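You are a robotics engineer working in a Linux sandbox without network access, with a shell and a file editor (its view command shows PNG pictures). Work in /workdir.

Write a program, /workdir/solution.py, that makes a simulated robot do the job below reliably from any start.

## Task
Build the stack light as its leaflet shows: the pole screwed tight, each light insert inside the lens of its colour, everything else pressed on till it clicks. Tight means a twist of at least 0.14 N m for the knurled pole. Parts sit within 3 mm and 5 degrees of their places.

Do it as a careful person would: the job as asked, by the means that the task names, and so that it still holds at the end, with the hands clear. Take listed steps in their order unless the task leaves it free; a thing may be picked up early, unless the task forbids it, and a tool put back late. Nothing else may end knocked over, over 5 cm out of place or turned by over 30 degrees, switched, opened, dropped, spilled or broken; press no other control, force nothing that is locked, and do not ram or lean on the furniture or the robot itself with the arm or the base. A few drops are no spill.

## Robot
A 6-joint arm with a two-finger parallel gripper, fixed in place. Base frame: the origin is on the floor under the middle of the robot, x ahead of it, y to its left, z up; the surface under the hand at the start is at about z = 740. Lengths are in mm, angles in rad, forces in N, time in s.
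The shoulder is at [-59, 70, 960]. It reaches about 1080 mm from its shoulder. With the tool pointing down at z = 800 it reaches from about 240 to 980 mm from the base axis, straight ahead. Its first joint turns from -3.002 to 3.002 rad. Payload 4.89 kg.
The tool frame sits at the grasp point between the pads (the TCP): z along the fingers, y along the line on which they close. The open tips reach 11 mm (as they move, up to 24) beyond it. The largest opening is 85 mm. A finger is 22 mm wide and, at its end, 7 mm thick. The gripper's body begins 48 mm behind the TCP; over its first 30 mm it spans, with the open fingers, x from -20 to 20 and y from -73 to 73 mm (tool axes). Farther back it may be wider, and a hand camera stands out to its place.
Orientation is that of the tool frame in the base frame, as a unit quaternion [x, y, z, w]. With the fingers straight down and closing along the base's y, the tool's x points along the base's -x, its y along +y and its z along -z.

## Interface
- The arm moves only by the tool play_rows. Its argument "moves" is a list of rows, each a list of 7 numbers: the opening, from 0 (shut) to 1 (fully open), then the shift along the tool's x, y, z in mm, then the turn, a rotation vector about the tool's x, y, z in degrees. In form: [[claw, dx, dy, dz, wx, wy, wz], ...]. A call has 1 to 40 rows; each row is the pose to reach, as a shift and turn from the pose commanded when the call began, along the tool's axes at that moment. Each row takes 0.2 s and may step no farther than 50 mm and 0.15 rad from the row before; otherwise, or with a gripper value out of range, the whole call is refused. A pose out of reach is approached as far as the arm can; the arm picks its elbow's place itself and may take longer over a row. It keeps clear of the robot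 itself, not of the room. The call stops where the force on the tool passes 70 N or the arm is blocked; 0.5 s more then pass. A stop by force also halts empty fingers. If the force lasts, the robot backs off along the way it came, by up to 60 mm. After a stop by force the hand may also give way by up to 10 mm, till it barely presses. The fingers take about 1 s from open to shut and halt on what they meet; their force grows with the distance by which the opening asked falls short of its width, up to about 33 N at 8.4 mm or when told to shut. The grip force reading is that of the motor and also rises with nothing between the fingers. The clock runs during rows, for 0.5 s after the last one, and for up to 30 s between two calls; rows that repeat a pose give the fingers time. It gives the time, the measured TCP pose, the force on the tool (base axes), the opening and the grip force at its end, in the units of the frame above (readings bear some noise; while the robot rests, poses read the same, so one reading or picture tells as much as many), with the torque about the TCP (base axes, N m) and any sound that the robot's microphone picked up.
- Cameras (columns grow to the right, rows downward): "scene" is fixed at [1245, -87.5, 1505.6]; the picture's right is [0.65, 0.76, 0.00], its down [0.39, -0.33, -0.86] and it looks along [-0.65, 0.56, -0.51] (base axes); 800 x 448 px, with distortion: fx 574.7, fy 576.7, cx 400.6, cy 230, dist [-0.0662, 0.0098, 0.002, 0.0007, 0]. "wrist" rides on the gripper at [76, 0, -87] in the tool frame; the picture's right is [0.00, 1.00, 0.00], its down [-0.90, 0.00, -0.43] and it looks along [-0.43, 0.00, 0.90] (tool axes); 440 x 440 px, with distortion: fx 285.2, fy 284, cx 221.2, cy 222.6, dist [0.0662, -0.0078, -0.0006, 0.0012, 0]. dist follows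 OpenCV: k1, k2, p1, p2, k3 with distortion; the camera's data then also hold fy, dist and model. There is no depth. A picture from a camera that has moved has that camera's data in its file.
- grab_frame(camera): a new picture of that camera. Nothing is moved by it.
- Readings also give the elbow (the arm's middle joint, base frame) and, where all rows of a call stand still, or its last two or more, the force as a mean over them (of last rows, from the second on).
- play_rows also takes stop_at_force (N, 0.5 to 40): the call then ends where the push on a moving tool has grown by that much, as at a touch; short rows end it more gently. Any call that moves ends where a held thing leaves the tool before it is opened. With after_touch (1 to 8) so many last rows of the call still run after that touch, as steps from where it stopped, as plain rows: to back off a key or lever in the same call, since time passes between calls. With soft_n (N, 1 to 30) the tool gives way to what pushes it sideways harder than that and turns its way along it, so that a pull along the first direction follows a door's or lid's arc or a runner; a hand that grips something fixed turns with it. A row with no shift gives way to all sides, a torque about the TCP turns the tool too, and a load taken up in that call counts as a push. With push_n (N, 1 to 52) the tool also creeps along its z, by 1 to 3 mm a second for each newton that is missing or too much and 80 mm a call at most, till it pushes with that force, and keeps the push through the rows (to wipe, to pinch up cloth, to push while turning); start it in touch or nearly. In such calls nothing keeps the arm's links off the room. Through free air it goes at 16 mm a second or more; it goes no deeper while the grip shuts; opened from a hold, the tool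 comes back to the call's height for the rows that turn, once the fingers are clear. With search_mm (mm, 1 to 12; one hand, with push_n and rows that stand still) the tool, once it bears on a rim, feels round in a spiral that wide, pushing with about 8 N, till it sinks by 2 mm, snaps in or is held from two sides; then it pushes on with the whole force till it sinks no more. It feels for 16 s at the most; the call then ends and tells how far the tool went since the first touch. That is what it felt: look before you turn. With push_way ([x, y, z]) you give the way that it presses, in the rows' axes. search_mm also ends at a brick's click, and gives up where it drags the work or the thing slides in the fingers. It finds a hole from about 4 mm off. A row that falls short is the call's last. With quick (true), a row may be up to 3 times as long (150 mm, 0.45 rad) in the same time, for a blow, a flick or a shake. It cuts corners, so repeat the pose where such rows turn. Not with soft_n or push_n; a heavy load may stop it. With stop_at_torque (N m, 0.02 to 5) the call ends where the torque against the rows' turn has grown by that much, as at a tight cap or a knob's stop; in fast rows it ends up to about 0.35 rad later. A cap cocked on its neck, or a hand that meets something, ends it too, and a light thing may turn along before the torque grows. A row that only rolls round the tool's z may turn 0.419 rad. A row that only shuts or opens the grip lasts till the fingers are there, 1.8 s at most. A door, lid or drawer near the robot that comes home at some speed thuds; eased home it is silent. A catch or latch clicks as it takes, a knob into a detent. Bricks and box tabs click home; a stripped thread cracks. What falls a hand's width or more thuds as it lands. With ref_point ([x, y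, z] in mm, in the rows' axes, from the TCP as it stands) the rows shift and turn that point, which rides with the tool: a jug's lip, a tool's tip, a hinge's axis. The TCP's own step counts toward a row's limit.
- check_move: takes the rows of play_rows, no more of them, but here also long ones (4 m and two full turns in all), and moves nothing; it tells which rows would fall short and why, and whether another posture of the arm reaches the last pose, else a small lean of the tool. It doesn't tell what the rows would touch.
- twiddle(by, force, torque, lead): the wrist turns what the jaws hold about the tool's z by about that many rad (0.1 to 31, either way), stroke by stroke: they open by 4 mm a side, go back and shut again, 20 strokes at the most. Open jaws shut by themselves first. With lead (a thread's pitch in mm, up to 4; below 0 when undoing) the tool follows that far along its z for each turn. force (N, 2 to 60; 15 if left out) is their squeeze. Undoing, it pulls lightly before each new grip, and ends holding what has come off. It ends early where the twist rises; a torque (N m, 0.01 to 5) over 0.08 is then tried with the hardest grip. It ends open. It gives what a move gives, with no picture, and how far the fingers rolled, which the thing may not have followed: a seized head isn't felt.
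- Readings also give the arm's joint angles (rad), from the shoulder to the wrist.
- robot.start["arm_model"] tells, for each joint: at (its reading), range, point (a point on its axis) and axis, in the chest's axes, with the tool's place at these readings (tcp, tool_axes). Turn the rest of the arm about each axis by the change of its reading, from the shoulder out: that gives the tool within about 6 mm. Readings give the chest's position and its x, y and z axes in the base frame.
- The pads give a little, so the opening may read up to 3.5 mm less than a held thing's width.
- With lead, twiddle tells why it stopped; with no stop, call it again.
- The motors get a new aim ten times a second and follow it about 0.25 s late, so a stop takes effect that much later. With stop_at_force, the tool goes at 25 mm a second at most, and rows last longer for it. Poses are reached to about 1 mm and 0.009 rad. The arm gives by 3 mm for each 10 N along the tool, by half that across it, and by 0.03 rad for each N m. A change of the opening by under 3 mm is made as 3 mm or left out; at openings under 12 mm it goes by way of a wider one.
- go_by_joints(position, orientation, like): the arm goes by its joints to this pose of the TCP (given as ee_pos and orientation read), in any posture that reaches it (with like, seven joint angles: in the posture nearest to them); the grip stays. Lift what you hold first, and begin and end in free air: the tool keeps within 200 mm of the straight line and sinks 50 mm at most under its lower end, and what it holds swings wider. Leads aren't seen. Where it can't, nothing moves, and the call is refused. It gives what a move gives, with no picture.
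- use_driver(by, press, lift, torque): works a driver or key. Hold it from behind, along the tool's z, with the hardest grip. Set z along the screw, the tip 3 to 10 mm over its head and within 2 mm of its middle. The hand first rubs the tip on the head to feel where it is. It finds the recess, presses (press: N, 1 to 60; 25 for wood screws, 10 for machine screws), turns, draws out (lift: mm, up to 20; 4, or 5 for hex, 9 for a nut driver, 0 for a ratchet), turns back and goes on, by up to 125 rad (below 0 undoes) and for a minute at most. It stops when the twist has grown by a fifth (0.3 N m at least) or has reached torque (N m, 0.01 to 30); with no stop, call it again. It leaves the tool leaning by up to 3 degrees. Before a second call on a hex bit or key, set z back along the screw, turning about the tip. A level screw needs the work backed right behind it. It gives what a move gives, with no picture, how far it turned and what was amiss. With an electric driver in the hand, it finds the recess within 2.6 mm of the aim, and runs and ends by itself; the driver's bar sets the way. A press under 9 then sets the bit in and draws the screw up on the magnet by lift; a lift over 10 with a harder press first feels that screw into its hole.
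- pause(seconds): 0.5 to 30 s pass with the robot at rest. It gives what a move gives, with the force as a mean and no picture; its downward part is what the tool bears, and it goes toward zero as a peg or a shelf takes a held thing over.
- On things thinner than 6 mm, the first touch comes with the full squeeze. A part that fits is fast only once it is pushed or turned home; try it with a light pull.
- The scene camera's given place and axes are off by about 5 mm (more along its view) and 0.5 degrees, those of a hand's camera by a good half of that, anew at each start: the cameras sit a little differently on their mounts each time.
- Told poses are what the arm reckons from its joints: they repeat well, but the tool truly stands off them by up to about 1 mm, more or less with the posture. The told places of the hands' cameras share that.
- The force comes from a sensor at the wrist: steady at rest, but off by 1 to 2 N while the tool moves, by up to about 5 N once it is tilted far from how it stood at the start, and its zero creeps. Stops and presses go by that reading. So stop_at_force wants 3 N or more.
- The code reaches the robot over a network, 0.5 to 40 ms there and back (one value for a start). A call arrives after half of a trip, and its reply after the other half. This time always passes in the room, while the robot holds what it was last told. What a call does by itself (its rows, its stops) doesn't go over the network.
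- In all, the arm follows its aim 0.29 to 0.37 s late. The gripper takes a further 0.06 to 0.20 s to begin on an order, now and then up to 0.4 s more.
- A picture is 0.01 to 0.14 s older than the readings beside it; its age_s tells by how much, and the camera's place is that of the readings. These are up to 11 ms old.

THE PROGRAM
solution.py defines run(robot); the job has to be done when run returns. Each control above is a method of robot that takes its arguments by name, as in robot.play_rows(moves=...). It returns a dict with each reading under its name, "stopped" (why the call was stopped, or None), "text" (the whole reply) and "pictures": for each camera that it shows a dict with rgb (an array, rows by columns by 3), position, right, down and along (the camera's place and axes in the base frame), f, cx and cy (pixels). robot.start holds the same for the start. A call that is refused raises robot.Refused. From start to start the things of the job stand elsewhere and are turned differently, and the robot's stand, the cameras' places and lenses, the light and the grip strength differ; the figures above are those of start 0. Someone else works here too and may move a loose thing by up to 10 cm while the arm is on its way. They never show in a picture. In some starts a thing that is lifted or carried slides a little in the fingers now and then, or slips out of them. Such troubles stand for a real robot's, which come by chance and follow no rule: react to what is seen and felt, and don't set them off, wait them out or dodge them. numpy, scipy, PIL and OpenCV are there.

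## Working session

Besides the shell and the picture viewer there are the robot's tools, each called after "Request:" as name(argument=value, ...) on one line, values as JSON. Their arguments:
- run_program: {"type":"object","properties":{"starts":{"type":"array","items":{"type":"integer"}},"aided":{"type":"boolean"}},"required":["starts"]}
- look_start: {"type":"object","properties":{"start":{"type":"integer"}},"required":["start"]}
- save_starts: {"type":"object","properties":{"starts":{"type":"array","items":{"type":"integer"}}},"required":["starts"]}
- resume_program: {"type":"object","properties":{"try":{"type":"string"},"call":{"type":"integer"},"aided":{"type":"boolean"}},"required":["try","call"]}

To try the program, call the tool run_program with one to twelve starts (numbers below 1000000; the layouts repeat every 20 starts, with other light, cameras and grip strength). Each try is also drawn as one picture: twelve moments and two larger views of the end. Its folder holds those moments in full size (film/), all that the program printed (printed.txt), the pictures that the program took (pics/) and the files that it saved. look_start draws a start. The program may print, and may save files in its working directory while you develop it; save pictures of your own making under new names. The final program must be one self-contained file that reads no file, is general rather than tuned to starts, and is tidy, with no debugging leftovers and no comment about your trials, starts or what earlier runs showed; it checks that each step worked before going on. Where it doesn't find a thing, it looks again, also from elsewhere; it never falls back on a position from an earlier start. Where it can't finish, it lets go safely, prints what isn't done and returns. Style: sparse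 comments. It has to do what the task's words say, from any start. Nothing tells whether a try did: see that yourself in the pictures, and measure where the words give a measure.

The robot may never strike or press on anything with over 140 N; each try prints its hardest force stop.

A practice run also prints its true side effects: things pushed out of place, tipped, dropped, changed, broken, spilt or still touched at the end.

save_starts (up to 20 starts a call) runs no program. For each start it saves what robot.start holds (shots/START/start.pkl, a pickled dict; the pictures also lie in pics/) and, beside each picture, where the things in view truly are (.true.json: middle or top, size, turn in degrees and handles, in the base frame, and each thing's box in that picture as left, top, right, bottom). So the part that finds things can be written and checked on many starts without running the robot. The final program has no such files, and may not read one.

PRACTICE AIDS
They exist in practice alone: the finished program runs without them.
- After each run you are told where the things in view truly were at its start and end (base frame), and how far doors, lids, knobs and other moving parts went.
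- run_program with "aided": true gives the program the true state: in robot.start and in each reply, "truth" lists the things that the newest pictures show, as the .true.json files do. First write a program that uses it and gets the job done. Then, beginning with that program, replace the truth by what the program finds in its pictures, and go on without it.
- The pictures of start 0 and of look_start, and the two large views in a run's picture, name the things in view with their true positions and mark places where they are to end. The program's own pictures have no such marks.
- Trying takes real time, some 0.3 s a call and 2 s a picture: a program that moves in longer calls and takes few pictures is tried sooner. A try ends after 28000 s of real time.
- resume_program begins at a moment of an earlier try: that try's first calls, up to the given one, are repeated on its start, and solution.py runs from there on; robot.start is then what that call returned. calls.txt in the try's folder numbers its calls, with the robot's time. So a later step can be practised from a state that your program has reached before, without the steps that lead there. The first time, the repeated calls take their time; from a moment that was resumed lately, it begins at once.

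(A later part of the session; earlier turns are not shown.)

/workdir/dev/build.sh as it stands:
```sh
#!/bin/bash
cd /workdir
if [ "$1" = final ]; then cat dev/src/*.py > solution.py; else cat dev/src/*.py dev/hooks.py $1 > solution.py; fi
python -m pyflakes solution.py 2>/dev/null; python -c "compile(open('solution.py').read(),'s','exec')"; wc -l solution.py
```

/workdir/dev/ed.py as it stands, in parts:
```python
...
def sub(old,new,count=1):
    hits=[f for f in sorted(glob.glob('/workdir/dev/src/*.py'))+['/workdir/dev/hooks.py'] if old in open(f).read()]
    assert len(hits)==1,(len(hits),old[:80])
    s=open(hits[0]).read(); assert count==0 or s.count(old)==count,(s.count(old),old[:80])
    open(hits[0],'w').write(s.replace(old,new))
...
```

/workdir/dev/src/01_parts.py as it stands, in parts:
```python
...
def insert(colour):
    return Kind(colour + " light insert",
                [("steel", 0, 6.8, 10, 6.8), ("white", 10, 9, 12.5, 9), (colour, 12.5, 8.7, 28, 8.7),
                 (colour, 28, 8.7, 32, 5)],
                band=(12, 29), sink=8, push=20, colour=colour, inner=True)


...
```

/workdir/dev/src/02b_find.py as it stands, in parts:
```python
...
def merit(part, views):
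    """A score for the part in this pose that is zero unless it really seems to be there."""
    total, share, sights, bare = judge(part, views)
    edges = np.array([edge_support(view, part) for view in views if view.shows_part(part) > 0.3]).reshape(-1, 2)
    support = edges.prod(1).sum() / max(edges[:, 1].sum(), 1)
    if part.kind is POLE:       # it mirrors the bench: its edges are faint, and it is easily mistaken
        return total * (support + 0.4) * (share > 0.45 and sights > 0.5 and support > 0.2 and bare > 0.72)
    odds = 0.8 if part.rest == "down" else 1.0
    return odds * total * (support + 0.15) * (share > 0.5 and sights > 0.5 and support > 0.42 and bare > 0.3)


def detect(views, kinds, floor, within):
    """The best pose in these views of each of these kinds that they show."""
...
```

```bash
cd /workdir && cat dev/src/04_bench.py
```

```text
# ------------------------------------------------------------------ the bench

CELL = 4.0
MAP_CORNER = np.array([-720.0, -520.0])
CLUTTER = 56.0              # the height allowed for whatever stands where no bare bench was seen
DEPTH = 350.0               # the arm stays within this distance behind the foot


class Bench:
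    """What stands where. Bench coordinates start at the foot, with y toward the leaflet."""

    def __init__(self, foot, leaflet):
        self.foot, self.leaflet = foot, leaflet
        self.floor = foot.centre[2] - FOOT.length / 2
        self.origin = np.r_[foot.centre[:2], self.floor]
        self.axes = foot.axes
        self.loose, self.stack = {}, []
        xs, ys = np.meshgrid(*(np.arange(c, -c, CELL) for c in MAP_CORNER), indexing="ij")
        self.cells = self.point(xs, ys)
        self.bare, self.covered, self.strange = (np.zeros(xs.shape, bool) for _ in range(3))
        self.room = np.zeros(xs.shape)
        self.lane = np.zeros(len(xs))

    def point(self, x, y, z=0.0):
        return self.origin + np.stack(np.broadcast_arrays(x, y, z), -1) @ self.axes.T

    def fixed_solids(self):
        return [solid for part in (self.foot, *self.stack) for solid in part.solids()]

    def seat(self, kind):
        """The part as it sits when it is home on the stack."""
        carrier = [part for part in (self.foot, *self.stack) if not part.kind.inner][-1]
        return resting(kind, self.origin, carrier.centre[2] + carrier.kind.length / 2 - kind.sink)

    def top(self):
        return max(part.centre[2] + part.kind.length / 2 for part in (self.foot, *self.stack))

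    def within(self, point):
        """Whether a loose part could be at this place."""
        x, y, _ = (point - self.origin) @ self.axes
        across, back = self.from_leaflet(point)
        on_foot = abs(x) < PLATE[0] and abs(y) < PLATE[1]
        return abs(x) < 520 and -420 < y < 400 and (back < 0 or abs(across) > LEAFLET[0]) and not on_foot

    def from_leaflet(self, points):
        offset = points[..., :2] - self.leaflet[:2]
        return [offset @ level(self.leaflet[2] + a)[:2] for a in (0, np.pi / 2)]

    def unhidden(self, view, part):
        """The view without the things that stand between the camera and this part."""
        def away(thing):
            return np.linalg.norm((thing.centre - view.position)[:2])

        nearer = [p for p in (self.foot, *self.stack, *self.loose.values())
                  if p.kind is not part.kind and away(p) < away(part) - 5]
        return view.without([solid for p in nearer for solid in p.solids()[p.kind is FOOT:]])

    def free_spots(self, ignore):
        """Places on the bare bench, and how much room each has."""
        spots = self.cells[::5, ::5].reshape(-1, 3)
        x, y, _ = ((spots - self.origin) @ self.axes).T
        spots = spots[(np.abs(x) < 330) & (y > -290) & (np.hypot(x, y) > 125)]
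        return spots, self.distance(spots + 4 * UP, ignore)

    def note(self, view):
        """Adds what this view shows of the bench top to the map."""
        uv = view.project(self.cells)
        known = view.cover(self.fixed_solids() + [s for part in self.loose.values() for s in part.solids()],
                           int(2 + 5 * view.scale(view.on_level(view.middle, self.floor))))
        ray = self.cells - view.position
        seen = (sample(view.open, uv) > 0.9) & (ray @ view.axes[:, 2] > 30) & (np.linalg.norm(ray, axis=-1) < 800)
        bare = sample(view.shows["bare"], uv) > 0.5
        known = sample(known.astype(np.float32), uv) > 0.5
        self.bare |= seen & bare & ~known
        self.covered |= seen & known
        self.strange |= seen & ~bare & ~known
        for part in self.loose.values():
            self.strange &= part.distance(self.cells + UP * (part.centre[2] - self.floor)) > 8
        blocked = ndimage.binary_opening(~self.bare & (self.strange | ~self.covered), np.ones((2, 2)))
        blocked[[0, -1]] = blocked[:, [0, -1]] = True
        self.room = CELL * np.maximum(ndimage.distance_transform_edt(~blocked) - 0.5, 0)
        x, y = np.meshgrid(*(np.arange(c, -c, CELL) for c in MAP_CORNER), indexing="ij", sparse=True)
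        walled = (blocked[:, (y[0] > 240) & (y[0] < 300)].mean(1) > 0.5) & (np.abs(x[:, 0]) > 380)
        self.lane = CELL * ndimage.distance_transform_edt(~walled) - 30

    def distance(self, points, ignore=None):
        """From these points to the nearest thing that stands on the bench."""
        x, y, z = np.moveaxis((points - self.origin) @ self.axes, -1, 0)
        i, j = (np.round((v - c) / CELL).astype(int).clip(0, n - 1)
                for v, c, n in zip((x, y), MAP_CORNER, self.room.shape))
        run, rise = unit(LEAFLET[1:])
        across, back = self.from_leaflet(points)
        gaps = [outside(self.room[i, j], z - CLUTTER), DEPTH - y,
                np.max([np.abs(across) - LEAFLET[0], z * run - back * rise, z - LEAFLET[2]], 0) - 4,
                np.max([self.lane[i], z * run - (y - 185) * rise, z - LEAFLET[2]], 0),
                outside(np.abs(x) - PLATE[0], np.abs(y) - PLATE[1], z - PLATE[2]) - 1]
        parts = [self.foot, *self.stack, *self.loose.values()]
        return np.min(gaps + [part.distance(points) for part in parts if part.kind is not ignore], 0)


class Planner:
    """Poses and ways that keep the hand, its load and the links clear of things."""

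    def __init__(self, linkage, bench):
        self.linkage, self.bench = linkage, bench
        self.barred = []        # postures that the arm failed to get to

    def clearance(self, joints, balls, ignore=None):
        """The least gap at each of these postures; below zero where there is no such posture."""
        fine = ~np.isnan(joints).any(-1)
        for posture in self.barred:
            fine &= np.abs(joints - posture).max(-1) > 0.06
        gap = np.full(fine.shape, -99.0)
        if fine.any():
            pose, links = self.linkage.place(joints[fine])
            centres = np.concatenate([pose.world(balls[:, :3]), links], -2)
            radii = np.r_[balls[:, 3], Linkage.LINK_RADII + 5]
            floor = centres[..., 2] - self.bench.floor + np.where(radii < 9, 15, 0)
            things = (np.minimum(self.bench.distance(centres, ignore), floor) - radii).min(-1)
            own = np.linalg.norm(centres[:, :2, None] - links[:, None, :9], axis=-1).min((1, 2)) - 22 - 50
            gap[fine] = np.minimum(things, own)
        return gap

    def sweep(self, poses, shift, balls, ignore=None):
        """The least gap on the straight way from each pose by this shift, and the joints at its end."""
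        joints = np.array([self.linkage.solve(poses.shifted(share * shift)) for share in (0, 0.3, 0.65, 1)])
        gap = self.clearance(joints[0], balls, ignore)
        fine = gap > 0
        gap[fine] = np.minimum(gap[fine], self.clearance(joints[1:, fine], balls, ignore).min(0))
        return np.where(np.ptp(joints[..., 5], axis=0) < 1, gap, -99), joints[-1]

    def raised(self, joints, height, inward=0.0):
        """The posture that has the tool at least this high, drawn in as far as the reach demands."""
        pose = self.linkage.place(joints)[0]
        out = unit((pose.position - self.linkage.root) * [1, 1, 0])
        for back in np.arange(inward, inward + 300, 25):
            found = self.linkage.solve(pose.shifted(UP * max(height - pose.position[2], 0) - back * out))
            if abs(found[5] - joints[5]) < 1:
                return found
        return joints

    def trace(self, start, end, step=8.0):
        """Postures on the way between two others, close enough together to check."""
        travel = np.abs(end - start) @ [900, 900, 600, 300, 270, 100]
        return np.linspace(start, end, int(travel / step / 2) + 2)

    def way(self, start, goal, balls):
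        """Postures to go through, from start to goal, by the lowest way that is clear."""
        ends = self.clearance(np.array([start, goal]), balls)
        options = [[start, goal]]
        for inward in (0, 120, 250):
            for height in self.bench.floor + np.array([110, 160, 220, 290, 360, 430]):
                over = [self.raised(joints, height) for joints in (start, goal)]
                middle = [self.raised(np.mean(over, 0), height, inward)] if inward else []
                options += [[start, over[0], *middle, goal], [start, *middle, over[1], goal],
                            [start, over[0], *middle, over[1], goal]]
        for margin in (25, 14, 7):
            for corners in options:
                joints = np.vstack([self.trace(a, b) for a, b in zip(corners, corners[1:])])
                spot = self.linkage.place(joints)[0].world(np.array([[0, 0, 0], [0, 90, -100], [90, 0, -100]]))
                need = [gap - 1 + 0.2 * np.linalg.norm(spot - spot[k], axis=-1).max(1) for gap, k in zip(ends, (0, -1))]
                if (self.clearance(joints, balls) >= np.minimum(np.min(need, 0), margin)).all():
                    return corners
        return None

    def rows(self, start, end):
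        """Postures, one a row, that ease from one to another."""
        joints = self.trace(start, end, 1.0)
        poses = self.linkage.place(joints)[0]
        turns = Rotation.from_matrix(poses.axes[1:] @ np.swapaxes(poses.axes[:-1], 1, 2)).magnitude()
        steps = np.max([np.linalg.norm(np.diff(poses.position, axis=0), axis=1) / 42, turns / 0.125,
                        np.abs(np.diff(joints, axis=0)).max(1) / 0.16], 0)
        along = np.r_[0, np.cumsum(steps)]
        count = int(along[-1]) + 3
        speed = np.minimum(np.minimum(np.arange(count), np.arange(count)[::-1]) * 0.4 + 0.3, 1)
        return joints[np.searchsorted(along, np.cumsum(speed) / speed.sum() * along[-1]).clip(0, len(along) - 1)]


# ------------------------------------------------------------------ taking and putting down

TILTS = (0.0, 0.3, -0.3, 0.57, -0.57, -0.68, 0.85, 1.0)
PLAY = 14.0                 # by so much the open fingers are wider than the part
LIFT = 75.0
TRAVEL = np.array([2, 1.5, 1, 0.7, 0.7, 0.5])      # what each joint's turn counts


@dataclass
class Grasp:
    pose: Pose
    held: Part              # in the tool's frame
    way: tuple              # the hand's turn against the part, and its tilt
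    endwise: bool
    width: float
    cost: float

    @property
    def upright(self):
        """The tilt of the tool at which the part stands up."""
        return np.arctan2(self.held.axis[0], -self.held.axis[2])

    @property
    def opening(self):
        return self.width + PLAY


def backed_off(axes):
    return LIFT * unit(UP - axes[..., 2])


def pinch(part, axes, endwise, floor):
    """Where the fingertips go to have most of the part's grip band well on the pads, and how well."""
    kind = part.kind
    band = np.zeros(1) if endwise else np.linspace(*kind.band, 12) - kind.length / 2
    line = part.centre + np.outer(band, part.axis)
    offsets = box(np.arange(-14, 14.1), [0], np.arange(-10, 30, 0.5))
    tips = line.mean(0) + offsets @ axes.T
    x, _, z = np.moveaxis((line - tips[:, None]) @ axes, -1, 0)
    score = np.min([PAD[0] - np.abs(x), -z, PAD[1] + z], 0).clip(0, 7).mean(1) - 0.002 * np.abs(offsets).sum(1)
    corners = tips[:, None] + box([-PAD[0], PAD[0]], [0], [0, -PAD[1]]) @ axes.T
    allowed = corners[..., 2].min(1) > floor + (kind.band[0] if part.rest == "up" else 2) - 0.01
    if part.rest == "side" and not endwise:
        along = (corners - part.centre) @ part.axis + kind.length / 2
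        allowed &= along.min(1) > 19 if kind is POLE else along[:, ::2].min(1) > 4
    best = np.where(allowed, score, -1).argmax()
    return tips[best], score[best] * allowed[best]


class Handler(Planner):
    """Chooses grasps, and places to put a part down so that it can be taken from above."""

    def grasps(self, part, ways, near):
        """The clear grasps among these, best first."""
        found, lying = [], part.rest == "side"
        for swing, tilt in ways:
            axes = tool_axes(swing + lying * heading_of(part.axis), tilt)
            endwise = lying and abs(np.sin(swing)) > 0.5
            width = part.kind.length if endwise else part.kind.width
            tips, hold = pinch(part, axes, endwise, self.bench.floor)
            pose = Pose(tips - tip_reach(width) * axes[:, 2], axes)
            gaps, joints = self.sweep(stacked([pose, pose]), np.array([backed_off(axes), LIFT * UP]),
                                      hand_balls(width + PLAY), part.kind)
            if hold > 1 and gaps.min() > (3 if len(ways) > 1 else 1.5):
                cost = 12 / gaps.min() - 0.2 * hold + 2 * endwise + 0.3 * np.abs(joints[0] - near) @ TRAVEL
                found.append(Grasp(pose, pose.hold(part), (swing, tilt), endwise, width,
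                                   cost + abs(tilt) + 0.8 * (tilt < 0)))
        return sorted(found, key=lambda grasp: grasp.cost)

    def placings(self, grasp, rest):
        """Clear poses of the tool that put the held part down in this way, best first."""
        kind, lying = grasp.held.kind, np.pi / 2 - grasp.held.kind.slope
        if grasp.endwise:
            tilts = [0.0] if rest == "side" else []
        else:
            tilts = [grasp.upright + change for change in ([0] if rest == "up" else [lying, -lying])]
        tilts = [tilt for tilt in np.angle(np.exp(1j * np.array(tilts))) if -0.8 < tilt < 1.1]
        if not tilts:
            return []
        spots, room = self.bench.free_spots(kind)
        reach = np.linalg.norm((spots - self.linkage.root)[:, :2], axis=1)
        cost = (np.linalg.norm(spots - grasp.pose.position, axis=1) + np.linalg.norm(spots - self.bench.origin, axis=1)
                + 2 * np.maximum(np.abs(reach - 600) - 130, 0)) / 200 + 250 / np.clip(room, 1, 100)
        chosen = []
        for k in np.argsort(cost):
            if room[k] > kind.radius + 22 and all(np.linalg.norm(spots[k] - spots[c]) > 55 for c in chosen):
                chosen.append(k)
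            if len(chosen) == 12:
                break
        centres = spots[chosen] + resting(kind, (0, 0), 0, rest).centre
        near, balls, found = self.linkage.solve(grasp.pose), hand_balls(grasp.opening), []
        for tilt in tilts if chosen else ():
            axes = np.broadcast_to(tool_axes(HEADINGS, tilt), (len(chosen), len(HEADINGS), 3, 3))
            poses = Pose(centres[:, None] - axes @ grasp.held.centre, axes)
            gaps, joints = self.sweep(poses, LIFT * UP, balls, kind)
            gaps = np.minimum(gaps, self.sweep(poses, backed_off(axes), balls, kind)[0])
            total = cost[chosen, None] + 20 / np.maximum(gaps, 1) + 0.3 * np.abs(joints - near) @ TRAVEL
            found += [(total[at], poses[at]) for at in zip(*np.nonzero(gaps > 5))]
        return [pose for _, pose in sorted(found, key=lambda f: f[0])]

    def plan(self, part, near, ways=None, depth=2):
        """A grasp, and where to put the part down with it; None for the place if it can go on the stack."""
        ways = ways or list(itertools.product(HEADINGS[::6] if part.rest == "side" else HEADINGS, TILTS))
        direct = self.grasps(part, [way for way in ways if way[1] == 0], near) if part.rest == "up" else []
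        if direct:
            return direct[0], None
        grasps = self.grasps(part, ways, near) if depth else []
        for rest in ("up", "side")[:depth]:
            for grasp in grasps[:16]:
                places = self.placings(grasp, rest)
                for place in places[:1] + places[2:60:6]:
                    put = replace(place.carry(grasp.held), rest=rest)
                    if grasp.endwise:
                        put = resting(part.kind, put.centre, self.bench.floor, rest, heading_of(put.axis))
                    if self.plan(put, self.linkage.solve(place), depth=int(rest == "side")):
                        return grasp, (place, put)
        return None
```

```bash
cd /workdir && cat dev/src/05_job.py; cat dev/hooks.py
```

```text
# ------------------------------------------------------------------ the job

BENCH_HEIGHT = 740.0
LEAD = 1.5
TIGHT = 0.22


class Worker:
    """Moves about the bench, looks at it and keeps track of the parts."""

    def __init__(self, robot):
        self.arm = Arm(robot)
        self.eye = Eye(self.arm)
        self.linkage = Linkage(robot.start)
        self.bench = self.planner = None
        self.grasp = None
        self.last_seen = {}

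    def balls(self):
        if self.grasp:
            return hand_balls(self.grasp.width, self.grasp.held)
        return hand_balls(self.arm.opening)

    def glide(self, end):
        arm = self.arm
        rows = Planner(self.linkage, None).rows(arm.joints, end)
        while len(rows):
            poses = self.linkage.place(rows[:38])[0]
            count = np.argmax(np.r_[Rotation.from_matrix(arm.aim.axes.T @ poses.axes).magnitude(), 9] > 2.4)
            arrived = arm.follow(poses[:count])
            self.feel_load()
            if not arrived:
                if self.planner:
                    self.planner.barred.append(end)
                raise Setback(f"the arm stopped on its way ({arm.stopped})")
            rows = rows[count:]

    def go(self, goal):
        corners = self.planner.way(self.arm.joints, goal, self.balls())
        if corners is None:
            self.planner.barred.append(goal)
            raise Setback("there is no clear way")
        for end in corners[1:]:
            if np.abs(end - self.arm.joints).max() > 0.003:
                self.glide(end)

    def feel_load(self):
        if self.grasp and self.arm.opening < self.grasp.width - 8:
            kind, self.grasp = self.grasp.held.kind, None
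            self.last_seen[kind] = np.r_[self.arm.pose.position[:2], self.bench.floor]
            raise Setback(f"the {kind.name} slipped out of the fingers")

    def go_to_see(self, target, distance, heading=None, tilts=(0.0, 0.25, -0.25, -0.5)):
        """Goes to where the camera has the target in the middle of its free field."""
        headings, tilt = np.tile(HEADINGS, len(tilts)), np.repeat(tilts, len(HEADINGS))
        axes = np.concatenate([tool_axes(HEADINGS, t) for t in tilts])
        ray = axes @ CAMERA_AXES @ unit(np.array([0, -0.12, 1]))
        joints = self.linkage.solve(Pose(target - distance * ray - axes @ CAMERA, axes))
        sight = self.bench.distance(target - np.linspace(90, distance, 8)[:, None, None] * ray).min(0)
        cost = 0.3 * np.abs(joints - self.arm.joints) @ TRAVEL + 2 * np.abs(tilt - tilts[0]) + 2 * (sight < 15)
        if heading is not None:
            cost += 3 * np.abs(np.angle(np.exp(1j * (headings - heading))))
        cost = np.where(self.planner.clearance(joints, self.balls()) > 14, cost, np.inf)
        for k in np.argsort(cost)[:4]:
            if np.isfinite(cost[k]):
                with contextlib.suppress(Setback):
                    self.go(joints[k])
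                    return True
        return False

    def view_from(self, target, distance, **wishes):
        return [self.eye.shot()] if self.go_to_see(target, distance, **wishes) else []

    def set_bench(self, foot, views, leaflet=None):
        if foot.axes[:, 1] @ (foot.centre - self.linkage.root) < 0:
            foot = foot.moved(spin=np.pi * UP)
        spans = [(25, 15, 0.08)]
        if leaflet is None:
            floor = foot.centre[2] - FOOT.length / 2
            leaflet = [*(foot.centre + 200 * foot.axes[:, 1])[:2], heading_of(foot.axes[:, 0]), floor]
            spans.insert(0, (200, 150, 0.4))
        self.bench = Bench(foot, fit_leaflet(views, leaflet, spans)[0])
        self.planner = Handler(self.linkage, self.bench)

    def spot_foot(self):
        """Finds the foot and the leaflet roughly; the arm swings aside if neither camera shows the foot."""
        def within(point):
            return 300 < np.linalg.norm((point - self.linkage.root)[:2]) < 1000

        high = Planner(self.linkage, None).raised(self.arm.joints, BENCH_HEIGHT + 340)
        for swing in (None, 0.0, -0.4, 0.4, -0.8, 0.8):
            if swing is not None:
                self.glide(high + swing * np.eye(6)[0])
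            scene = View(self.arm.robot.grab_frame(camera="scene")["pictures"]["scene"])
            views = [scene] if swing is None else [scene, self.eye.shot()]
            for view in views:
                foot = detect([view], [FOOT], BENCH_HEIGHT, within).get(FOOT)
                if foot:
                    return self.set_bench(foot, views)
        raise GiveUp("the foot was not found")

    def measure_foot(self):
        """Measures the foot and the camera's mount together; gives the views that it took."""
        rough, ahead = self.bench.foot, heading_of(self.bench.axes[:, 1])
        for side in (0, 0.9, -0.9):
            views = self.view_from(rough.centre, 340, heading=ahead + side)
            foot = detect(views, [FOOT], BENCH_HEIGHT, lambda p: np.linalg.norm(p - rough.centre) < 120).get(FOOT)
            if foot:
                break
        else:
            raise GiveUp("the wrist camera does not show the foot")
        self.set_bench(foot, views, self.bench.leaflet + np.r_[(foot.centre - rough.centre)[:2], 0, 0])
        for side, tilt, distance in ((0, 0.45, 240), (1.7, 0, 210), (0.8, -0.4, 220), (-0.6, 0, 210), (-1.9, 0, 210)):
            views += self.view_from(foot.centre, distance, heading=ahead + side, tilts=(tilt, tilt / 2, 0.2))
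        foot = self.eye.calibrate(views, foot)
        views = [self.eye.placed(view, self.eye.mount) for view in views]
        if len(views) < 4 or np.median([edge_support(view, foot)[0] for view in views]) < 0.45:
            raise GiveUp("the foot could not be measured")
        self.set_bench(foot, views, self.bench.leaflet)
        return views

    def survey(self, earlier=(), side=0.0):
        """Looks over the whole bench for the parts that are not yet on the stack."""
        bench, views = self.bench, []
        for x, y in ((0, -170), (-250, -130), (-250, 100), (0, 110), (250, 100), (250, -130)):
            views += self.view_from(bench.point(x, y), 380, heading=heading_of(bench.axes[:, 1]) + side,
                                    tilts=(0.1, 0.3, -0.15, -0.4, -0.6))
        clear = [view.without(bench.fixed_solids()) for view in views]
        bench.loose.update(detect(clear, STEPS[len(bench.stack):], bench.floor, bench.within))
        for view in (*earlier, *views):
            bench.note(view)
        bench.leaflet = fit_leaflet(views, bench.leaflet, [(25, 15, 0.08), (8, 6, 0.03)])[0]

    def look(self, wanted=None):
        """Takes a picture and follows the parts that have moved; gives the kinds that it shows for sure."""
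        bench, view = self.bench, self.eye.shot()
        sure, gone = {}, []
        for kind, part in bench.loose.items():
            own = bench.unhidden(view, part)
            if own.shows_part(part) > 0.6:
                fitted = settle(part, [own])
                score = merit(fitted, [own])
                if kind is wanted:
                    other = detect([own], [kind], bench.floor, lambda p: np.linalg.norm(p - part.centre) < 60).get(kind)
                    if other and merit(other, [own]) > 1.1 * score:
                        fitted, score = other, merit(other, [own])
                if score:
                    sure[kind] = fitted
                elif own.bare_share(part) > 0.7:
                    gone.append(kind)
        rest = view.without(bench.fixed_solids() + [solid for part in sure.values() for solid in part.solids()])
        unseen = [kind for kind in STEPS[len(bench.stack):] if kind not in sure]
        for kind, part in detect([rest], unseen, bench.floor, bench.within).items():
            if kind not in bench.loose or np.linalg.norm(part.centre - bench.loose[kind].centre) < 150:
                sure[kind] = part
        for kind in gone:
            self.last_seen[kind] = bench.loose.pop(kind).centre
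        bench.loose.update(sure)
        bench.note(view)
        return sure

    def find(self, kind):
        """Looks for a part where it was last, then from other sides, then all over the bench."""
        last = self.bench.loose[kind].centre if kind in self.bench.loose else self.last_seen.get(kind)
        ahead = heading_of(self.bench.axes[:, 1])
        if last is not None:
            for distance, heading in ((330, None), (380, ahead + 1.3), (380, ahead - 1.3)):
                if self.go_to_see(last, distance, heading) and kind in self.look(kind):
                    return
        self.bench.loose.pop(kind, None)
        for side in (1.2, -1.2):
            self.survey(side=side)
            if kind in self.bench.loose:
                return
        raise GiveUp(f"the {kind.name} was not found")


class Builder(Worker):
    """Takes the parts, stands them up where needed and fits them."""

    def approach(self, kind):
        """Goes to hover before the part, until a look from there shows it where the plan has it."""
        for _ in range(6):
            if kind not in self.bench.loose:
                self.find(kind)
            plan = self.planner.plan(self.bench.loose[kind], self.arm.joints)
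            if plan is None:
                self.find(kind)
                plan = self.planner.plan(self.bench.loose[kind], self.arm.joints)
            if plan is None:
                raise Setback(f"there is no way to take the {kind.name}")
            grasp = plan[0]
            self.arm.set_claw(grasp.opening)
            self.go(self.linkage.solve(grasp.pose.shifted(backed_off(grasp.pose.axes))))
            if kind not in self.look(kind):
                self.find(kind)
                continue
            part, expected = self.bench.loose[kind], grasp.pose.carry(grasp.held)
            if part.axis @ expected.axis > 0.97 and np.linalg.norm(part.centre - expected.centre) < 10:
                plan = self.planner.plan(part, self.arm.joints, [grasp.way])
                if plan:
                    return plan
        raise Setback(f"the {kind.name} could not be approached")

    def pick(self, grasp):
        arm, kind, back = self.arm, grasp.held.kind, backed_off(grasp.pose.axes)
        arm.straight(grasp.pose.shifted(0.75 * back))
        reached = arm.straight(grasp.pose, step=4.5, stop_at_force=5)
        if reached or np.linalg.norm(arm.pose.position - grasp.pose.position) < 2.5:
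            if not reached:
                arm.straight(arm.pose.shifted(1.5 * UP))
            arm.set_claw(0)
            if -4.5 < arm.opening - grasp.width < 2.5:
                self.grasp = replace(grasp, held=arm.pose.hold(self.bench.loose.pop(kind)))
                self.grasp.held.centre[1] = 0
                arm.straight(grasp.pose.shifted(LIFT * UP), step=14)
                return self.feel_load()
            arm.set_claw(grasp.opening)
        arm.straight(grasp.pose.shifted(back), step=12)
        raise Setback(f"the fingers did not get the {kind.name}")

    def check_hold(self):
        """Measures how the part sits between the pads now."""
        view, held = self.eye.shot(), self.grasp.held
        self.feel_load()

        def slid(v):
            return held.moved((v[0], 0, v[1]), (0, v[2], 0))

        values = fit_edges(lambda v: [(view, view.tool.carry(slid(v)))], [3, 3, 0.05], (8, 5, 3, 2))
        self.grasp.held = slid(values)

    def put(self, place, put):
        arm, grasp = self.arm, self.grasp
        self.go(self.linkage.solve(place.shifted(LIFT * UP)))
        self.check_hold()
        arm.straight(place.shifted(12 * UP), step=5, stop_at_force=5)
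        self.feel_load()
        if not arm.stopped:
            arm.straight(place.shifted(-8 * UP), step=1.5, stop_at_force=3)
            self.feel_load()
        where = arm.pose.carry(grasp.held)
        self.release(backed_off(place.axes))
        self.bench.loose[put.kind] = put.moved((where.centre - put.centre) * [1, 1, 0])

    def release(self, away):
        self.arm.set_claw(self.grasp.opening)
        self.grasp = None
        self.arm.straight(self.arm.aim.shifted(away), step=12)

    def push(self, force, **options):
        """Pushes straight down, then takes the push off."""
        arm = self.arm
        free = arm.force[2]
        arm.rows([np.zeros(6)] * 5, push_n=force, **options)
        arm.rows([np.r_[0, 0, -GIVE * max(arm.force[2] - free, 0), 0, 0, 0]] * 3)
        arm.aim = arm.pose

    def above_stack(self, kind):
        """Carries the held part over the stack; gives the tool's pose with the part at home."""
        seat, held = self.bench.seat(kind), self.grasp.held
        rise = (self.bench.top() - seat.centre[2] + kind.length / 2 + 24) * UP
        axes = tool_axes(HEADINGS)
        gaps, joints = self.planner.sweep(Pose(seat.centre - axes @ held.centre, axes), rise,
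                                          hand_balls(self.grasp.opening), self.bench.stack[-1].kind if self.bench.stack else None)
        cost = np.where(gaps > -50, 0.3 * np.abs(joints - self.arm.joints) @ TRAVEL - 0.1 * np.minimum(gaps, 25), np.inf)
        if not np.isfinite(cost).any():
            raise GiveUp("the stack is out of reach")
        self.go(joints[cost.argmin()])
        self.check_hold()
        axes = tool_axes(HEADINGS[cost.argmin()], self.grasp.upright)
        home = Pose(seat.centre - axes @ self.grasp.held.centre, axes)
        self.arm.straight(home.shifted(rise))
        return home, rise

    def mount(self, kind):
        arm = self.arm
        home, rise = self.above_stack(kind)

        def short():
            return arm.pose.position[2] - home.position[2]

        arm.straight(home.shifted((kind.sink + 3) * UP), step=4, stop_at_force=5)
        if not arm.stopped:
            arm.straight(home.shifted(-2 * UP), step=2, stop_at_force=5)
        self.feel_load()
        if short() > kind.sink - 3:
            self.push(8, search_mm=4)
        arm.heard.clear()
        if kind is POLE:
            self.push(6)
            for _ in range(3):
                reply = arm.read(arm.robot.twiddle(by=22, force=20, torque=TIGHT, lead=LEAD))
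                if reply["stopped"]:
                    break
            arm.aim = arm.pose
        else:
            self.push(kind.push)
        self.release(rise + 20 * UP)
        self.bench.stack.append(self.bench.seat(kind))

    def fit(self, kind):
        for _ in range(10):
            try:
                grasp, place = self.approach(kind)
                self.pick(grasp)
                if place:
                    self.put(*place)
                else:
                    return self.mount(kind)
            except Setback as trouble:
                print(trouble)
                if self.grasp:
                    raise GiveUp(str(trouble))
        raise GiveUp(f"the {kind.name} could not be fitted")


def run(robot):
    builder = Builder(robot)
    try:
        builder.spot_foot()
        builder.survey(builder.measure_foot())
        for kind in STEPS:
            builder.fit(kind)
    except (GiveUp, Setback) as trouble:
        print("Not done:", trouble)


# ================= DEV HOOKS
import pickle, time, traceback
np.set_printoptions(suppress=True, precision=1, linewidth=220)
_T={}; _N=[0]; _LOG=open('log.txt','w'); _S={}
def _log(*a): print(*a,file=_LOG,flush=True)
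_KNOWN={'stopped','text','time','ee_pos','orientation','ft_force','wrist_torque','opening','grasp_force','joint angles','elbow',"joints allow a turn about the tool's z of",'chest position','chest axes','truth','pictures','mean force'}
class _Proxy:
    def __init__(s,r): s.r=r; s.start=r.start; s.n=0; s.last=r.start; pickle.dump({k:v for k,v in r.start.items() if k!='pictures'},open('start.pkl','wb'))
    def __getattr__(s,name):
        f=getattr(s.r,name)
        def g(**kw):
            o=f(**kw); s.n+=1
            for x in o.get('truth') or []: _T[x['name']]=x
            if name=='grab_frame':
                _N[0]+=1; b=_S.get('b')
                pickle.dump(dict(pic=o['pictures'][kw['camera']],cam=kw['camera'],p=np.array(s.last['ee_pos']),opening=s.last['opening'],truth=o.get('truth'),mount=b.eye.mount,
                    loose={k.name:(p.centre,p.axes,p.rest) for k,p in b.bench.loose.items()} if b.bench else {},
                    held=(b.grasp.held.kind.name,b.grasp.held.centre,b.grasp.held.axes) if b.grasp else None,
                    foot=(b.bench.foot.centre,b.bench.foot.axes) if b.bench else None,leaflet=b.bench.leaflet if b.bench else None,stack=len(b.bench.stack) if b.bench else 0),open(f'shot{_N[0]:03d}.pkl','wb'))
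                _log(f'   #{s.n} shot {_N[0]}')
            else:
                s.last=o
                extra={k:v for k,v in o.items() if k not in _KNOWN}
                opts={k:v for k,v in kw.items() if k!='moves'}
                if name!='pause' or extra:
                    _log(f'   #{s.n}',name if name!='play_rows' else f"rows{len(kw['moves'])}",opts or '','t',o['time'],'p',np.array(o['ee_pos']),'F',np.array(o.get('mean force',o['ft_force'])),'M',o['wrist_torque'],'w',o['opening'],o['grasp_force'],(o['stopped'] or '')[:70],extra or '')
                if any('leant' in k or 'thud' in str(v) or 'crack' in str(v) for k,v in extra.items()): print('!!',s.n,extra)
            return o
        return g
def _name(kind): return {'terminal base':'black terminal base','top cover':'black top cover'}.get(kind.name,kind.name)
def _err(p):
    t=_T.get(_name(p.kind))
    return '' if t is None else f"err {p.centre-np.array(t['centre'])} tilt {t['tilt']}"
def _d(x):
    if isinstance(x,Part): return f"<{x.kind.name} {x.rest} {x.centre} h{np.degrees(heading_of(x.axis)) if x.rest=='side' else 0:.0f} {_err(x)}>"
    if isinstance(x,Kind): return x.name
    if isinstance(x,Pose): return f"P{x.position} h{np.degrees(heading_of(x.axes[:,1])-np.pi/2):.0f} t{np.arctan2(x.axes[2,0],-x.axes[2,2]):.2f}"
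    if isinstance(x,Grasp): return f"G({_d(x.pose)} w{x.width} c{x.cost:.1f})"
    if isinstance(x,dict): return ' '.join(_d(v) for v in x.values())
    if isinstance(x,(tuple,list)): return '('+', '.join(_d(v) for v in x)+')'
    if isinstance(x,View): return 'V'
    return str(x)
def _wrap(cls,name,after=None):
    if not hasattr(cls,name): return
    f=getattr(cls,name)
    def g(s,*a,**k):
        _log(name,*[_d(x) for x in a]); t=time.process_time()
        try: r=f(s,*a,**k)
        except Exception as e: _log('  ',name,'raised',repr(e)); raise
        _log('  =',name,_d(r) if r is not None else '',after(s) if after else '',f'[{time.process_time()-t:.1f}s]'); return r
    setattr(cls,name,g)
def _held(s):
    if not s.grasp: return ''
    h=s.grasp.held; return f"{h.centre} upright {np.degrees(s.grasp.upright):.1f} {_err(s.arm.pose.carry(h))}"
for _n in 'look find approach mount put fit'.split()+EXTRA_WRAP if 'EXTRA_WRAP' in dir() else 'look find approach mount put fit'.split(): _wrap(Builder,_n)
_wrap(Builder,'pick',_held); _wrap(Builder,'check_hold',_held)
_wrap(Builder,'survey',lambda s:_d(s.bench.loose)+f' leaflet {s.bench.leaflet}')
_wrap(Builder,'measure_foot',lambda s:f'{s.bench.foot.centre.round(2).tolist()} {s.eye.mount[:3]} {np.degrees(s.eye.mount[3:]).round(2).tolist()}')
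_follow=Arm.follow
def _f(s,poses,**k):
    r=_follow(s,poses,**k); e=s.pose.position-poses.position[-1]
    if k or np.linalg.norm(e)>1.5: _log('      miss',e,np.degrees(Rotation.from_matrix(s.pose.axes@poses.axes[-1].T).as_rotvec()))
    return r
Arm.follow=_f
_init=Builder.__init__
def _i(s,r): _init(s,r); _S['b']=s
Builder.__init__=_i
_run=run
def run(robot):
    p=_Proxy(robot)
    try: _run(p)
    except Exception: traceback.print_exc(); _log(traceback.format_exc())
    b=_S['b']; print('calls',p.n,'shots',_N[0],'time',p.last['time'],'cpu',round(time.process_time()))
    if b.bench: cv2.imwrite('map.png',np.dstack([b.bench.bare,b.bench.room>0,b.bench.strange]).astype(np.uint8).transpose(1,0,2)[::-1]*255)
```

View /workdir/start0/pics/000_scene.png

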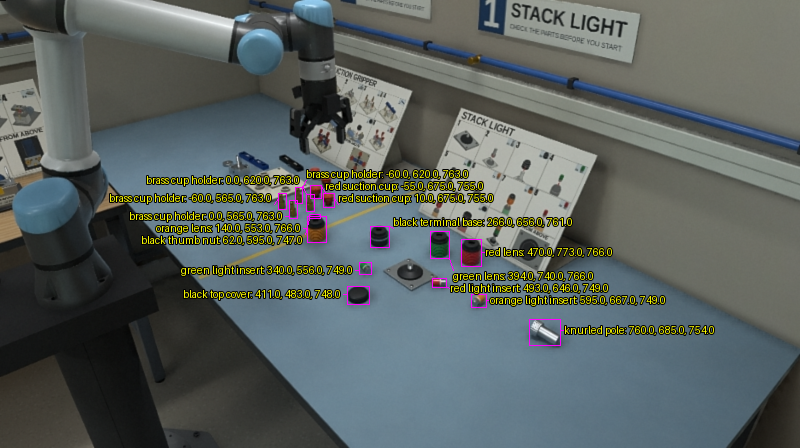

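```bash
cd /workdir && cat dev/dv.py dev/t_survey.py dev/t_scene.py dev/ed.py; ls runs; ls runs/009*
```

```text
import glob,pickle,time,sys
for f in sorted(glob.glob('/workdir/dev/src/*.py')): exec(compile(open(f).read(),f,'exec'))
np.set_printoptions(suppress=True, precision=2, linewidth=200)
K={k.name:k for k in STEPS}; K['foot']=FOOT
def load(run,n,mount=None):
    d=glob.glob(f'/workdir/runs/{run:03d}_*')[0] if isinstance(run,int) else run
    s=pickle.load(open(f'{d}/shot{n:03d}.pkl','rb')); v=View(s['pic'])
    if s['cam']=='wrist':
        v.tool=Pose(s['p'],v.axes@CAMERA_AXES.T); m=s['mount'] if mount is None else mount
        v=Eye.placed(v,m).without([v.tool.world(q) for q in hand_solids(s['opening'])],3)
    v.s=s; v.loose={K[k]:Part(K[k],*x) for k,x in s['loose'].items()}
    v.held=Part(K[s['held'][0]],*s['held'][1:]) if s['held'] else None
    v.foot=Part(FOOT,*s['foot']) if s['foot'] else None
    return v
def picture(v,gamma=.7): return (255*(v.rgb[...,::-1]/255)**gamma*(.6+.4*v.open[...,None])).astype(np.uint8)
def overlay(v,parts,zoom=4,pad=12,size=None,gamma=.7,im=None):
    uv=np.vstack([v.project(p.world(p.kind.hull)) for p in parts]); c=(uv.min(0)+uv.max(0))/2; h=int(np.ptp(uv,axis=0).max()/2+pad)
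    if size: zoom=size/(2*h)
    M=np.array([[zoom,0,zoom*(h-c[0])],[0,zoom,zoom*(h-c[1])]]); n=size or int(2*h*zoom)
    im=cv2.warpAffine(picture(v,gamma) if im is None else im,M,(n,n),flags=cv2.INTER_CUBIC)
    for p in parts:
        P=model_edges(v,p)[0]
        for q in v.project(p.world(P))@M[:,:2].T+M[:,2]: cv2.circle(im,(int(q[0]*8),int(q[1]*8)),8,(255,0,255),-1,cv2.LINE_AA,3)
    return im
def classes(v): return (np.dstack([v.shows['table'],v.shows['metal'],v.shows['black']])*255).astype(np.uint8)
def grid(ims,cols,path='/workdir/view/a.png'):
    h=max(i.shape[0] for i in ims); w=max(i.shape[1] for i in ims)
    W=np.zeros(((len(ims)+cols-1)//cols*h,cols*w,3),np.uint8)
    for k,im in enumerate(ims): W[(k//cols)*h:(k//cols)*h+im.shape[0],(k%cols)*w:(k%cols)*w+im.shape[1]]=im
    cv2.imwrite(path,W)
exec(open('dev/dv.py').read())
NM={'terminal base':'black terminal base','top cover':'black top cover'}
def one(d):
    if not glob.glob(d+'/truth.pkl'): return d+' -'
    T=pickle.load(open(d+'/truth.pkl','rb')); n=len(glob.glob(d+'/shot*.pkl'))
    last=load(d,n); V=[load(d,k,last.s['mount']) for k in range(8,n+1)]
    B=Bench(last.foot,last.s['leaflet']); t=time.time(); C=[v.without(B.fixed_solids()) for v in V]
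    r=detect(C[:6],STEPS,740,B.within); out=d[-3:]+f' {time.time()-t:.0f}s'
    for k in STEPS:
        p=r.get(k); tc=np.array(T[NM.get(k.name,k.name)]['centre'])
        if p is None: out+=f' |{k.name} MISSING'; continue
        e=np.linalg.norm(p.centre-tc); es=np.array([edge_support(v,p) for v in C[:6] if v.shows_part(p)>.3])
        out+=f' |{p.rest[0]} {e:.1f} {judge(p,C[:6])[1]:.2f} {judge(p,C[:6])[3]:.2f} {es.prod(1).sum()/es[:,1].sum():.2f}'
    # false positives: mask the true parts and look again, all views and single ones
    M=[v.without([s for p in r.values() for s in p.solids()],3) for v in C]
    for j,vs in enumerate([M[:6]]+[[v] for v in M]):
        for k,p in detect(vs,STEPS,740,B.within).items():
            out+=f'\n    FALSE view {j} {k.name} {p.rest} {((p.centre-B.origin)@B.axes).round()} {np.array(judge(p,vs))} {np.array([edge_support(v,p)[0] for v in vs if v.shows_part(p)>.3])}'
    for j,v in enumerate(C):
        p=r.get(POLE)
        if p and v.shows_part(p)>.8:
            q=detect([v],[POLE],740,lambda x:np.linalg.norm(x-p.centre)<60).get(POLE)
            out+=(f'\n    pole {j}' if j==0 else f' {j}:')+(f' {np.linalg.norm(q.centre-p.centre):.1f},{np.degrees(angle_between(q.axis,p.axis)):.0f}d,{judge(q,[v])[1]:.2f},{edge_support(v,q)[0]:.2f}' if q else ' none')
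    return out
from multiprocessing import Pool
with Pool(2) as P:
    for o in P.imap(one,sorted(glob.glob(sys.argv[1]))): print(o)
exec(open('dev/dv.py').read())
import json
FO=pickle.load(open('dev/feet.pkl','rb'))
for i in range(20):
    d=pickle.load(open(f'shots/{i}/start.pkl','rb')); v=View(d['pictures']['scene']); t=time.time()
    f=detect([(v,v.open)],[FOOT],740,lambda p:np.hypot(*p[:2])<1100).get(FOOT)
    if f is None: print(i,'NO FOOT'); continue
    h=heading_of(f.axes[:,0]); 
    if level(h+np.pi/2)@f.centre<0: h+=np.pi
    L,sh=fit_leaflet([v],[*(f.centre+220*level(h+np.pi/2))[:2],h,740],[(200,150,.4),(25,15,.08)])
    rel=(np.r_[L[:2],0]-f.centre)@turn(UP*h)
    print(i,f.centre[:2],round(np.degrees(h)%360),FO.get(i,[''])[0],np.array(judge(f,[(v,v.open)])),round(edge_support(v,f)[0],2),'leaf',rel[:2],round(np.degrees(L[2]-h)),round(sh,2),round(time.time()-t,1))
import glob
def sub(old,new,count=1):
    hits=[f for f in sorted(glob.glob('/workdir/dev/src/*.py'))+['/workdir/dev/hooks.py'] if old in open(f).read()]
    assert len(hits)==1,(len(hits),old[:80])
    s=open(hits[0]).read(); assert count==0 or s.count(old)==count,(s.count(old),old[:80])
    open(hits[0],'w').write(s.replace(old,new))
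def span(start,end,new):
    hits=[f for f in sorted(glob.glob('/workdir/dev/src/*.py')) if start in open(f).read()]
    assert len(hits)==1,(len(hits),start)
    s=open(hits[0]).read(); a=s.index(start); b=s.index(end,a+1) if end else len(s)
    open(hits[0],'w').write(s[:a]+new+s[b:])
002_start0
003_start1
004_start1
005_start1
006_start0
007_start0
008_start20
008_start21
008_start22
008_start23
008_start24
008_start25
008_start26
008_start27
008_start28
008_start29
009_start23
calls.txt
film
film.png
log.txt
pics
printed.txt
probe.pkl
solution.py
start.pkl
```

```bash
cd /workdir && cat > /tmp/e.py <<'EOF'
import sys; sys.path.insert(0,'dev')
from ed import *
sub('''        return total * (support + 0.4) * (share > 0.45 and sights > 0.5 and support > 0.2 and bare > 0.72)
    odds = 0.8 if part.rest == "down" else 1.0
    return odds * total * (support + 0.15) * (share > 0.5 and sights > 0.5 and support > 0.42 and bare > 0.3)
''','''        return total * (support + 0.4) * (share > 0.42 and sights > 0.85 and support > 0.2 and bare > 0.85)
    odds = 0.8 if part.rest == "down" else 1.0
    return odds * total * (support + 0.15) * (share > 0.5 and sights > 0.68 and support > 0.42 and bare > 0.3)
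''')
sub('''                    other = detect([own], [kind], bench.floor, lambda p: np.linalg.norm(p - part.centre) < 60).get(kind)
                    if other and merit(other, [own]) > 1.1 * score:
''','''                    other = detect([own], [kind], bench.floor, lambda p: np.linalg.norm(p - part.centre) < 40).get(kind)
                    if other and merit(other, [own]) > 1.25 * score:
''')
EOF
python /tmp/e.py && sed -i 's/detect(\[(v,v.open)\]/detect([v]/; s/judge(f,\[(v,v.open)\])/judge(f,[v])/' dev/t_scene.py && python dev/t_scene.py && dev/build.sh
```

```text
0 [431.52 634.74] 360 [420. 625.] [4516.78    0.94    1.      0.92] 0.88 leaf [ -5. 217.] 1 0.95 0.8
1 [367.76 632.42] 360 [370. 625.] [5130.97    1.01    1.      0.88] 0.78 leaf [-12.5 220. ] 2 0.92 2.0
2 [467.63 628.14] 0 [470. 625.] [6423.55    0.95    1.      1.  ] 0.93 leaf [ -4.86 202.33] -2 0.92 2.3
3 [331.58 565.07] 0 [320. 575.] [4747.11    0.92    1.      1.  ] 0.84 leaf [ -5. 212.] 0 1.0 1.2
4 [263.19 724.67] 360 [270. 725.] [6252.97    0.94    1.      1.  ] 0.9 leaf [ -5. 216.] 0 0.98 1.2
5 [365.86 557.29] 0 [370. 575.] [5993.15    0.94    1.      0.92] 0.82 leaf [ -5. 213.] 0 1.0 1.4
6 [297.07 622.58] 359 [320. 625.] [5123.07    1.01    1.      1.  ] 0.84 leaf [-34.81 207.34] 5 0.83 2.2
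7 [308.8  717.16] 360  [4386.78    0.87    1.      1.  ] 0.82 leaf [  7.5 210. ] 0 0.92 2.5
8 [373.1 672.1] 0  [6311.33    0.94    1.      1.  ] 0.78 leaf [  2.5 212. ] 0 0.96 1.8
9 [495.32 537.68] 315 [491.36 534.07] [6014.54    0.94    1.      1.  ] 0.91 leaf [ 94.74 203.66] 2 0.97 1.6
10 [310.97 667.32] 0  [6135.84    0.95    1.      1.  ] 0.92 leaf [ -4.79 206.67] 1 0.96 1.7
11 [ 579.08 -316.43] 270 [ 548.19 -293.78] [6092.02    0.99    1.      1.  ] 0.81 leaf [-37.5 192. ] 2 0.87 1.4
12 [473.99 680.12] 359 [470. 675.] [6185.66    0.96    1.      1.  ] 0.87 leaf [ 72.98 117.48] -4 0.98 1.4
13 [365.14 725.08] 360 [370. 725.] [5530.48    0.95    1.      1.  ] 0.79 leaf [-12.38 198.5 ] 4 0.97 2.1
14 [317.97 673.62] 0 [320. 675.] [6067.44    0.94    1.      1.  ] 0.81 leaf [ -5. 215.] 0 1.0 1.3
15 [274.09 571.44] 360 [270. 575.] [4956.16    0.97    1.      1.  ] 0.87 leaf [ -5. 213.] 0 0.99 1.3
16 [323.81 716.08] 360  [6463.55    0.91    1.      1.  ] 0.88 leaf [  0. 212.] 0 1.0 1.8
17 [421.09 566.89] 360 [420. 575.] [6165.83    0.88    1.      0.93] 0.88 leaf [ 17.44 190.83] 2 1.0 1.7
18 [411.09 725.93] 360 [420. 725.] [6035.73    0.98    1.      1.  ] 0.76 leaf [ 17.5 195. ] 1 0.97 1.5
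19 [376.56 627.82] 358 [370. 625.] [5204.17    0.93    1.      1.  ] 0.72 leaf [ 65.75 175.28] -8 0.91 1.9
1476 solution.py
```

Request:
run_program(starts=[0], aided=true)

```text
start 0: the program ran to its end; ended at 562 s after 281 calls; force stops 0; side effects: none; picture: runs/010_start0/film.png
truly, at the start (base frame, mm): knurled pole middle [760.0, 685.0, 754.0], turned 10.0 degrees; black terminal base middle [266.0, 656.0, 761.0], turned 46.0 degrees; green light insert middle [340.0, 556.0, 749.0], turned -8.0 degrees; green lens middle [394.0, 740.0, 766.0], turned -91.0 degrees; orange light insert middle [595.0, 667.0, 749.0], turned -85.0 degrees; orange lens middle [140.0, 553.0, 766.0], turned 113.0 degrees; red light insert middle [493.0, 646.0, 749.0], turned 48.0 degrees; red lens middle [470.0, 773.0, 766.0], turned 62.0 degrees; black top cover middle [411.0, 483.0, 748.0], turned 98.0 degrees; black thumb nut middle [62.0, 595.0, 747.0], turned -90.0 degrees; brass cup holder middle [0.0, 565.0, 763.0], turned -90.0 degrees; brass cup holder middle [0.0, 620.0, 763.0], turned -90.0 degrees; red suction cup middle [10.0, 675.0, 755.0], turned -90.0 degrees; brass cup holder middle [-60.0, 565.0, 763.0], turned -90.0 degrees; brass cup holder middle [-60.0, 620.0, 763.0], turned -90.0 degrees; red suction cup middle [-55.0, 675.0, 755.0], turned -90.0 degrees
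truly, at the end (base frame, mm): knurled pole middle [420.0, 625.0, 788.0], turned -64.0 degrees; black terminal base middle [420.0, 625.0, 825.0], turned 30.0 degrees; green lens middle [420.0, 625.0, 862.0], turned -91.0 degrees; orange lens middle [420.0, 625.0, 904.0], turned 97.0 degrees; red light insert middle [493.0, 646.0, 749.0], turned 48.0 degrees; red lens middle [470.0, 773.0, 766.0], turned 62.0 degrees; black top cover middle [411.0, 483.0, 748.0], turned 98.0 degrees; stack light leaflet middle [420.0, 934.0, 873.0], turned 0.0 degrees
there is no way to take the red light insert
there is no way to take the red light insert
there is no way to take the red light insert
there is no way to take the red light insert
there is no way to take the red light insert
there is no way to take the red light insert
there is no way to take the red light insert
there is no way to take the red light insert
there is no way to take the red light insert
there is no way to take the red light insert
Not done: the red light insert could not be fitted
calls 281 shots 46 time 562.1 cpu 45
```

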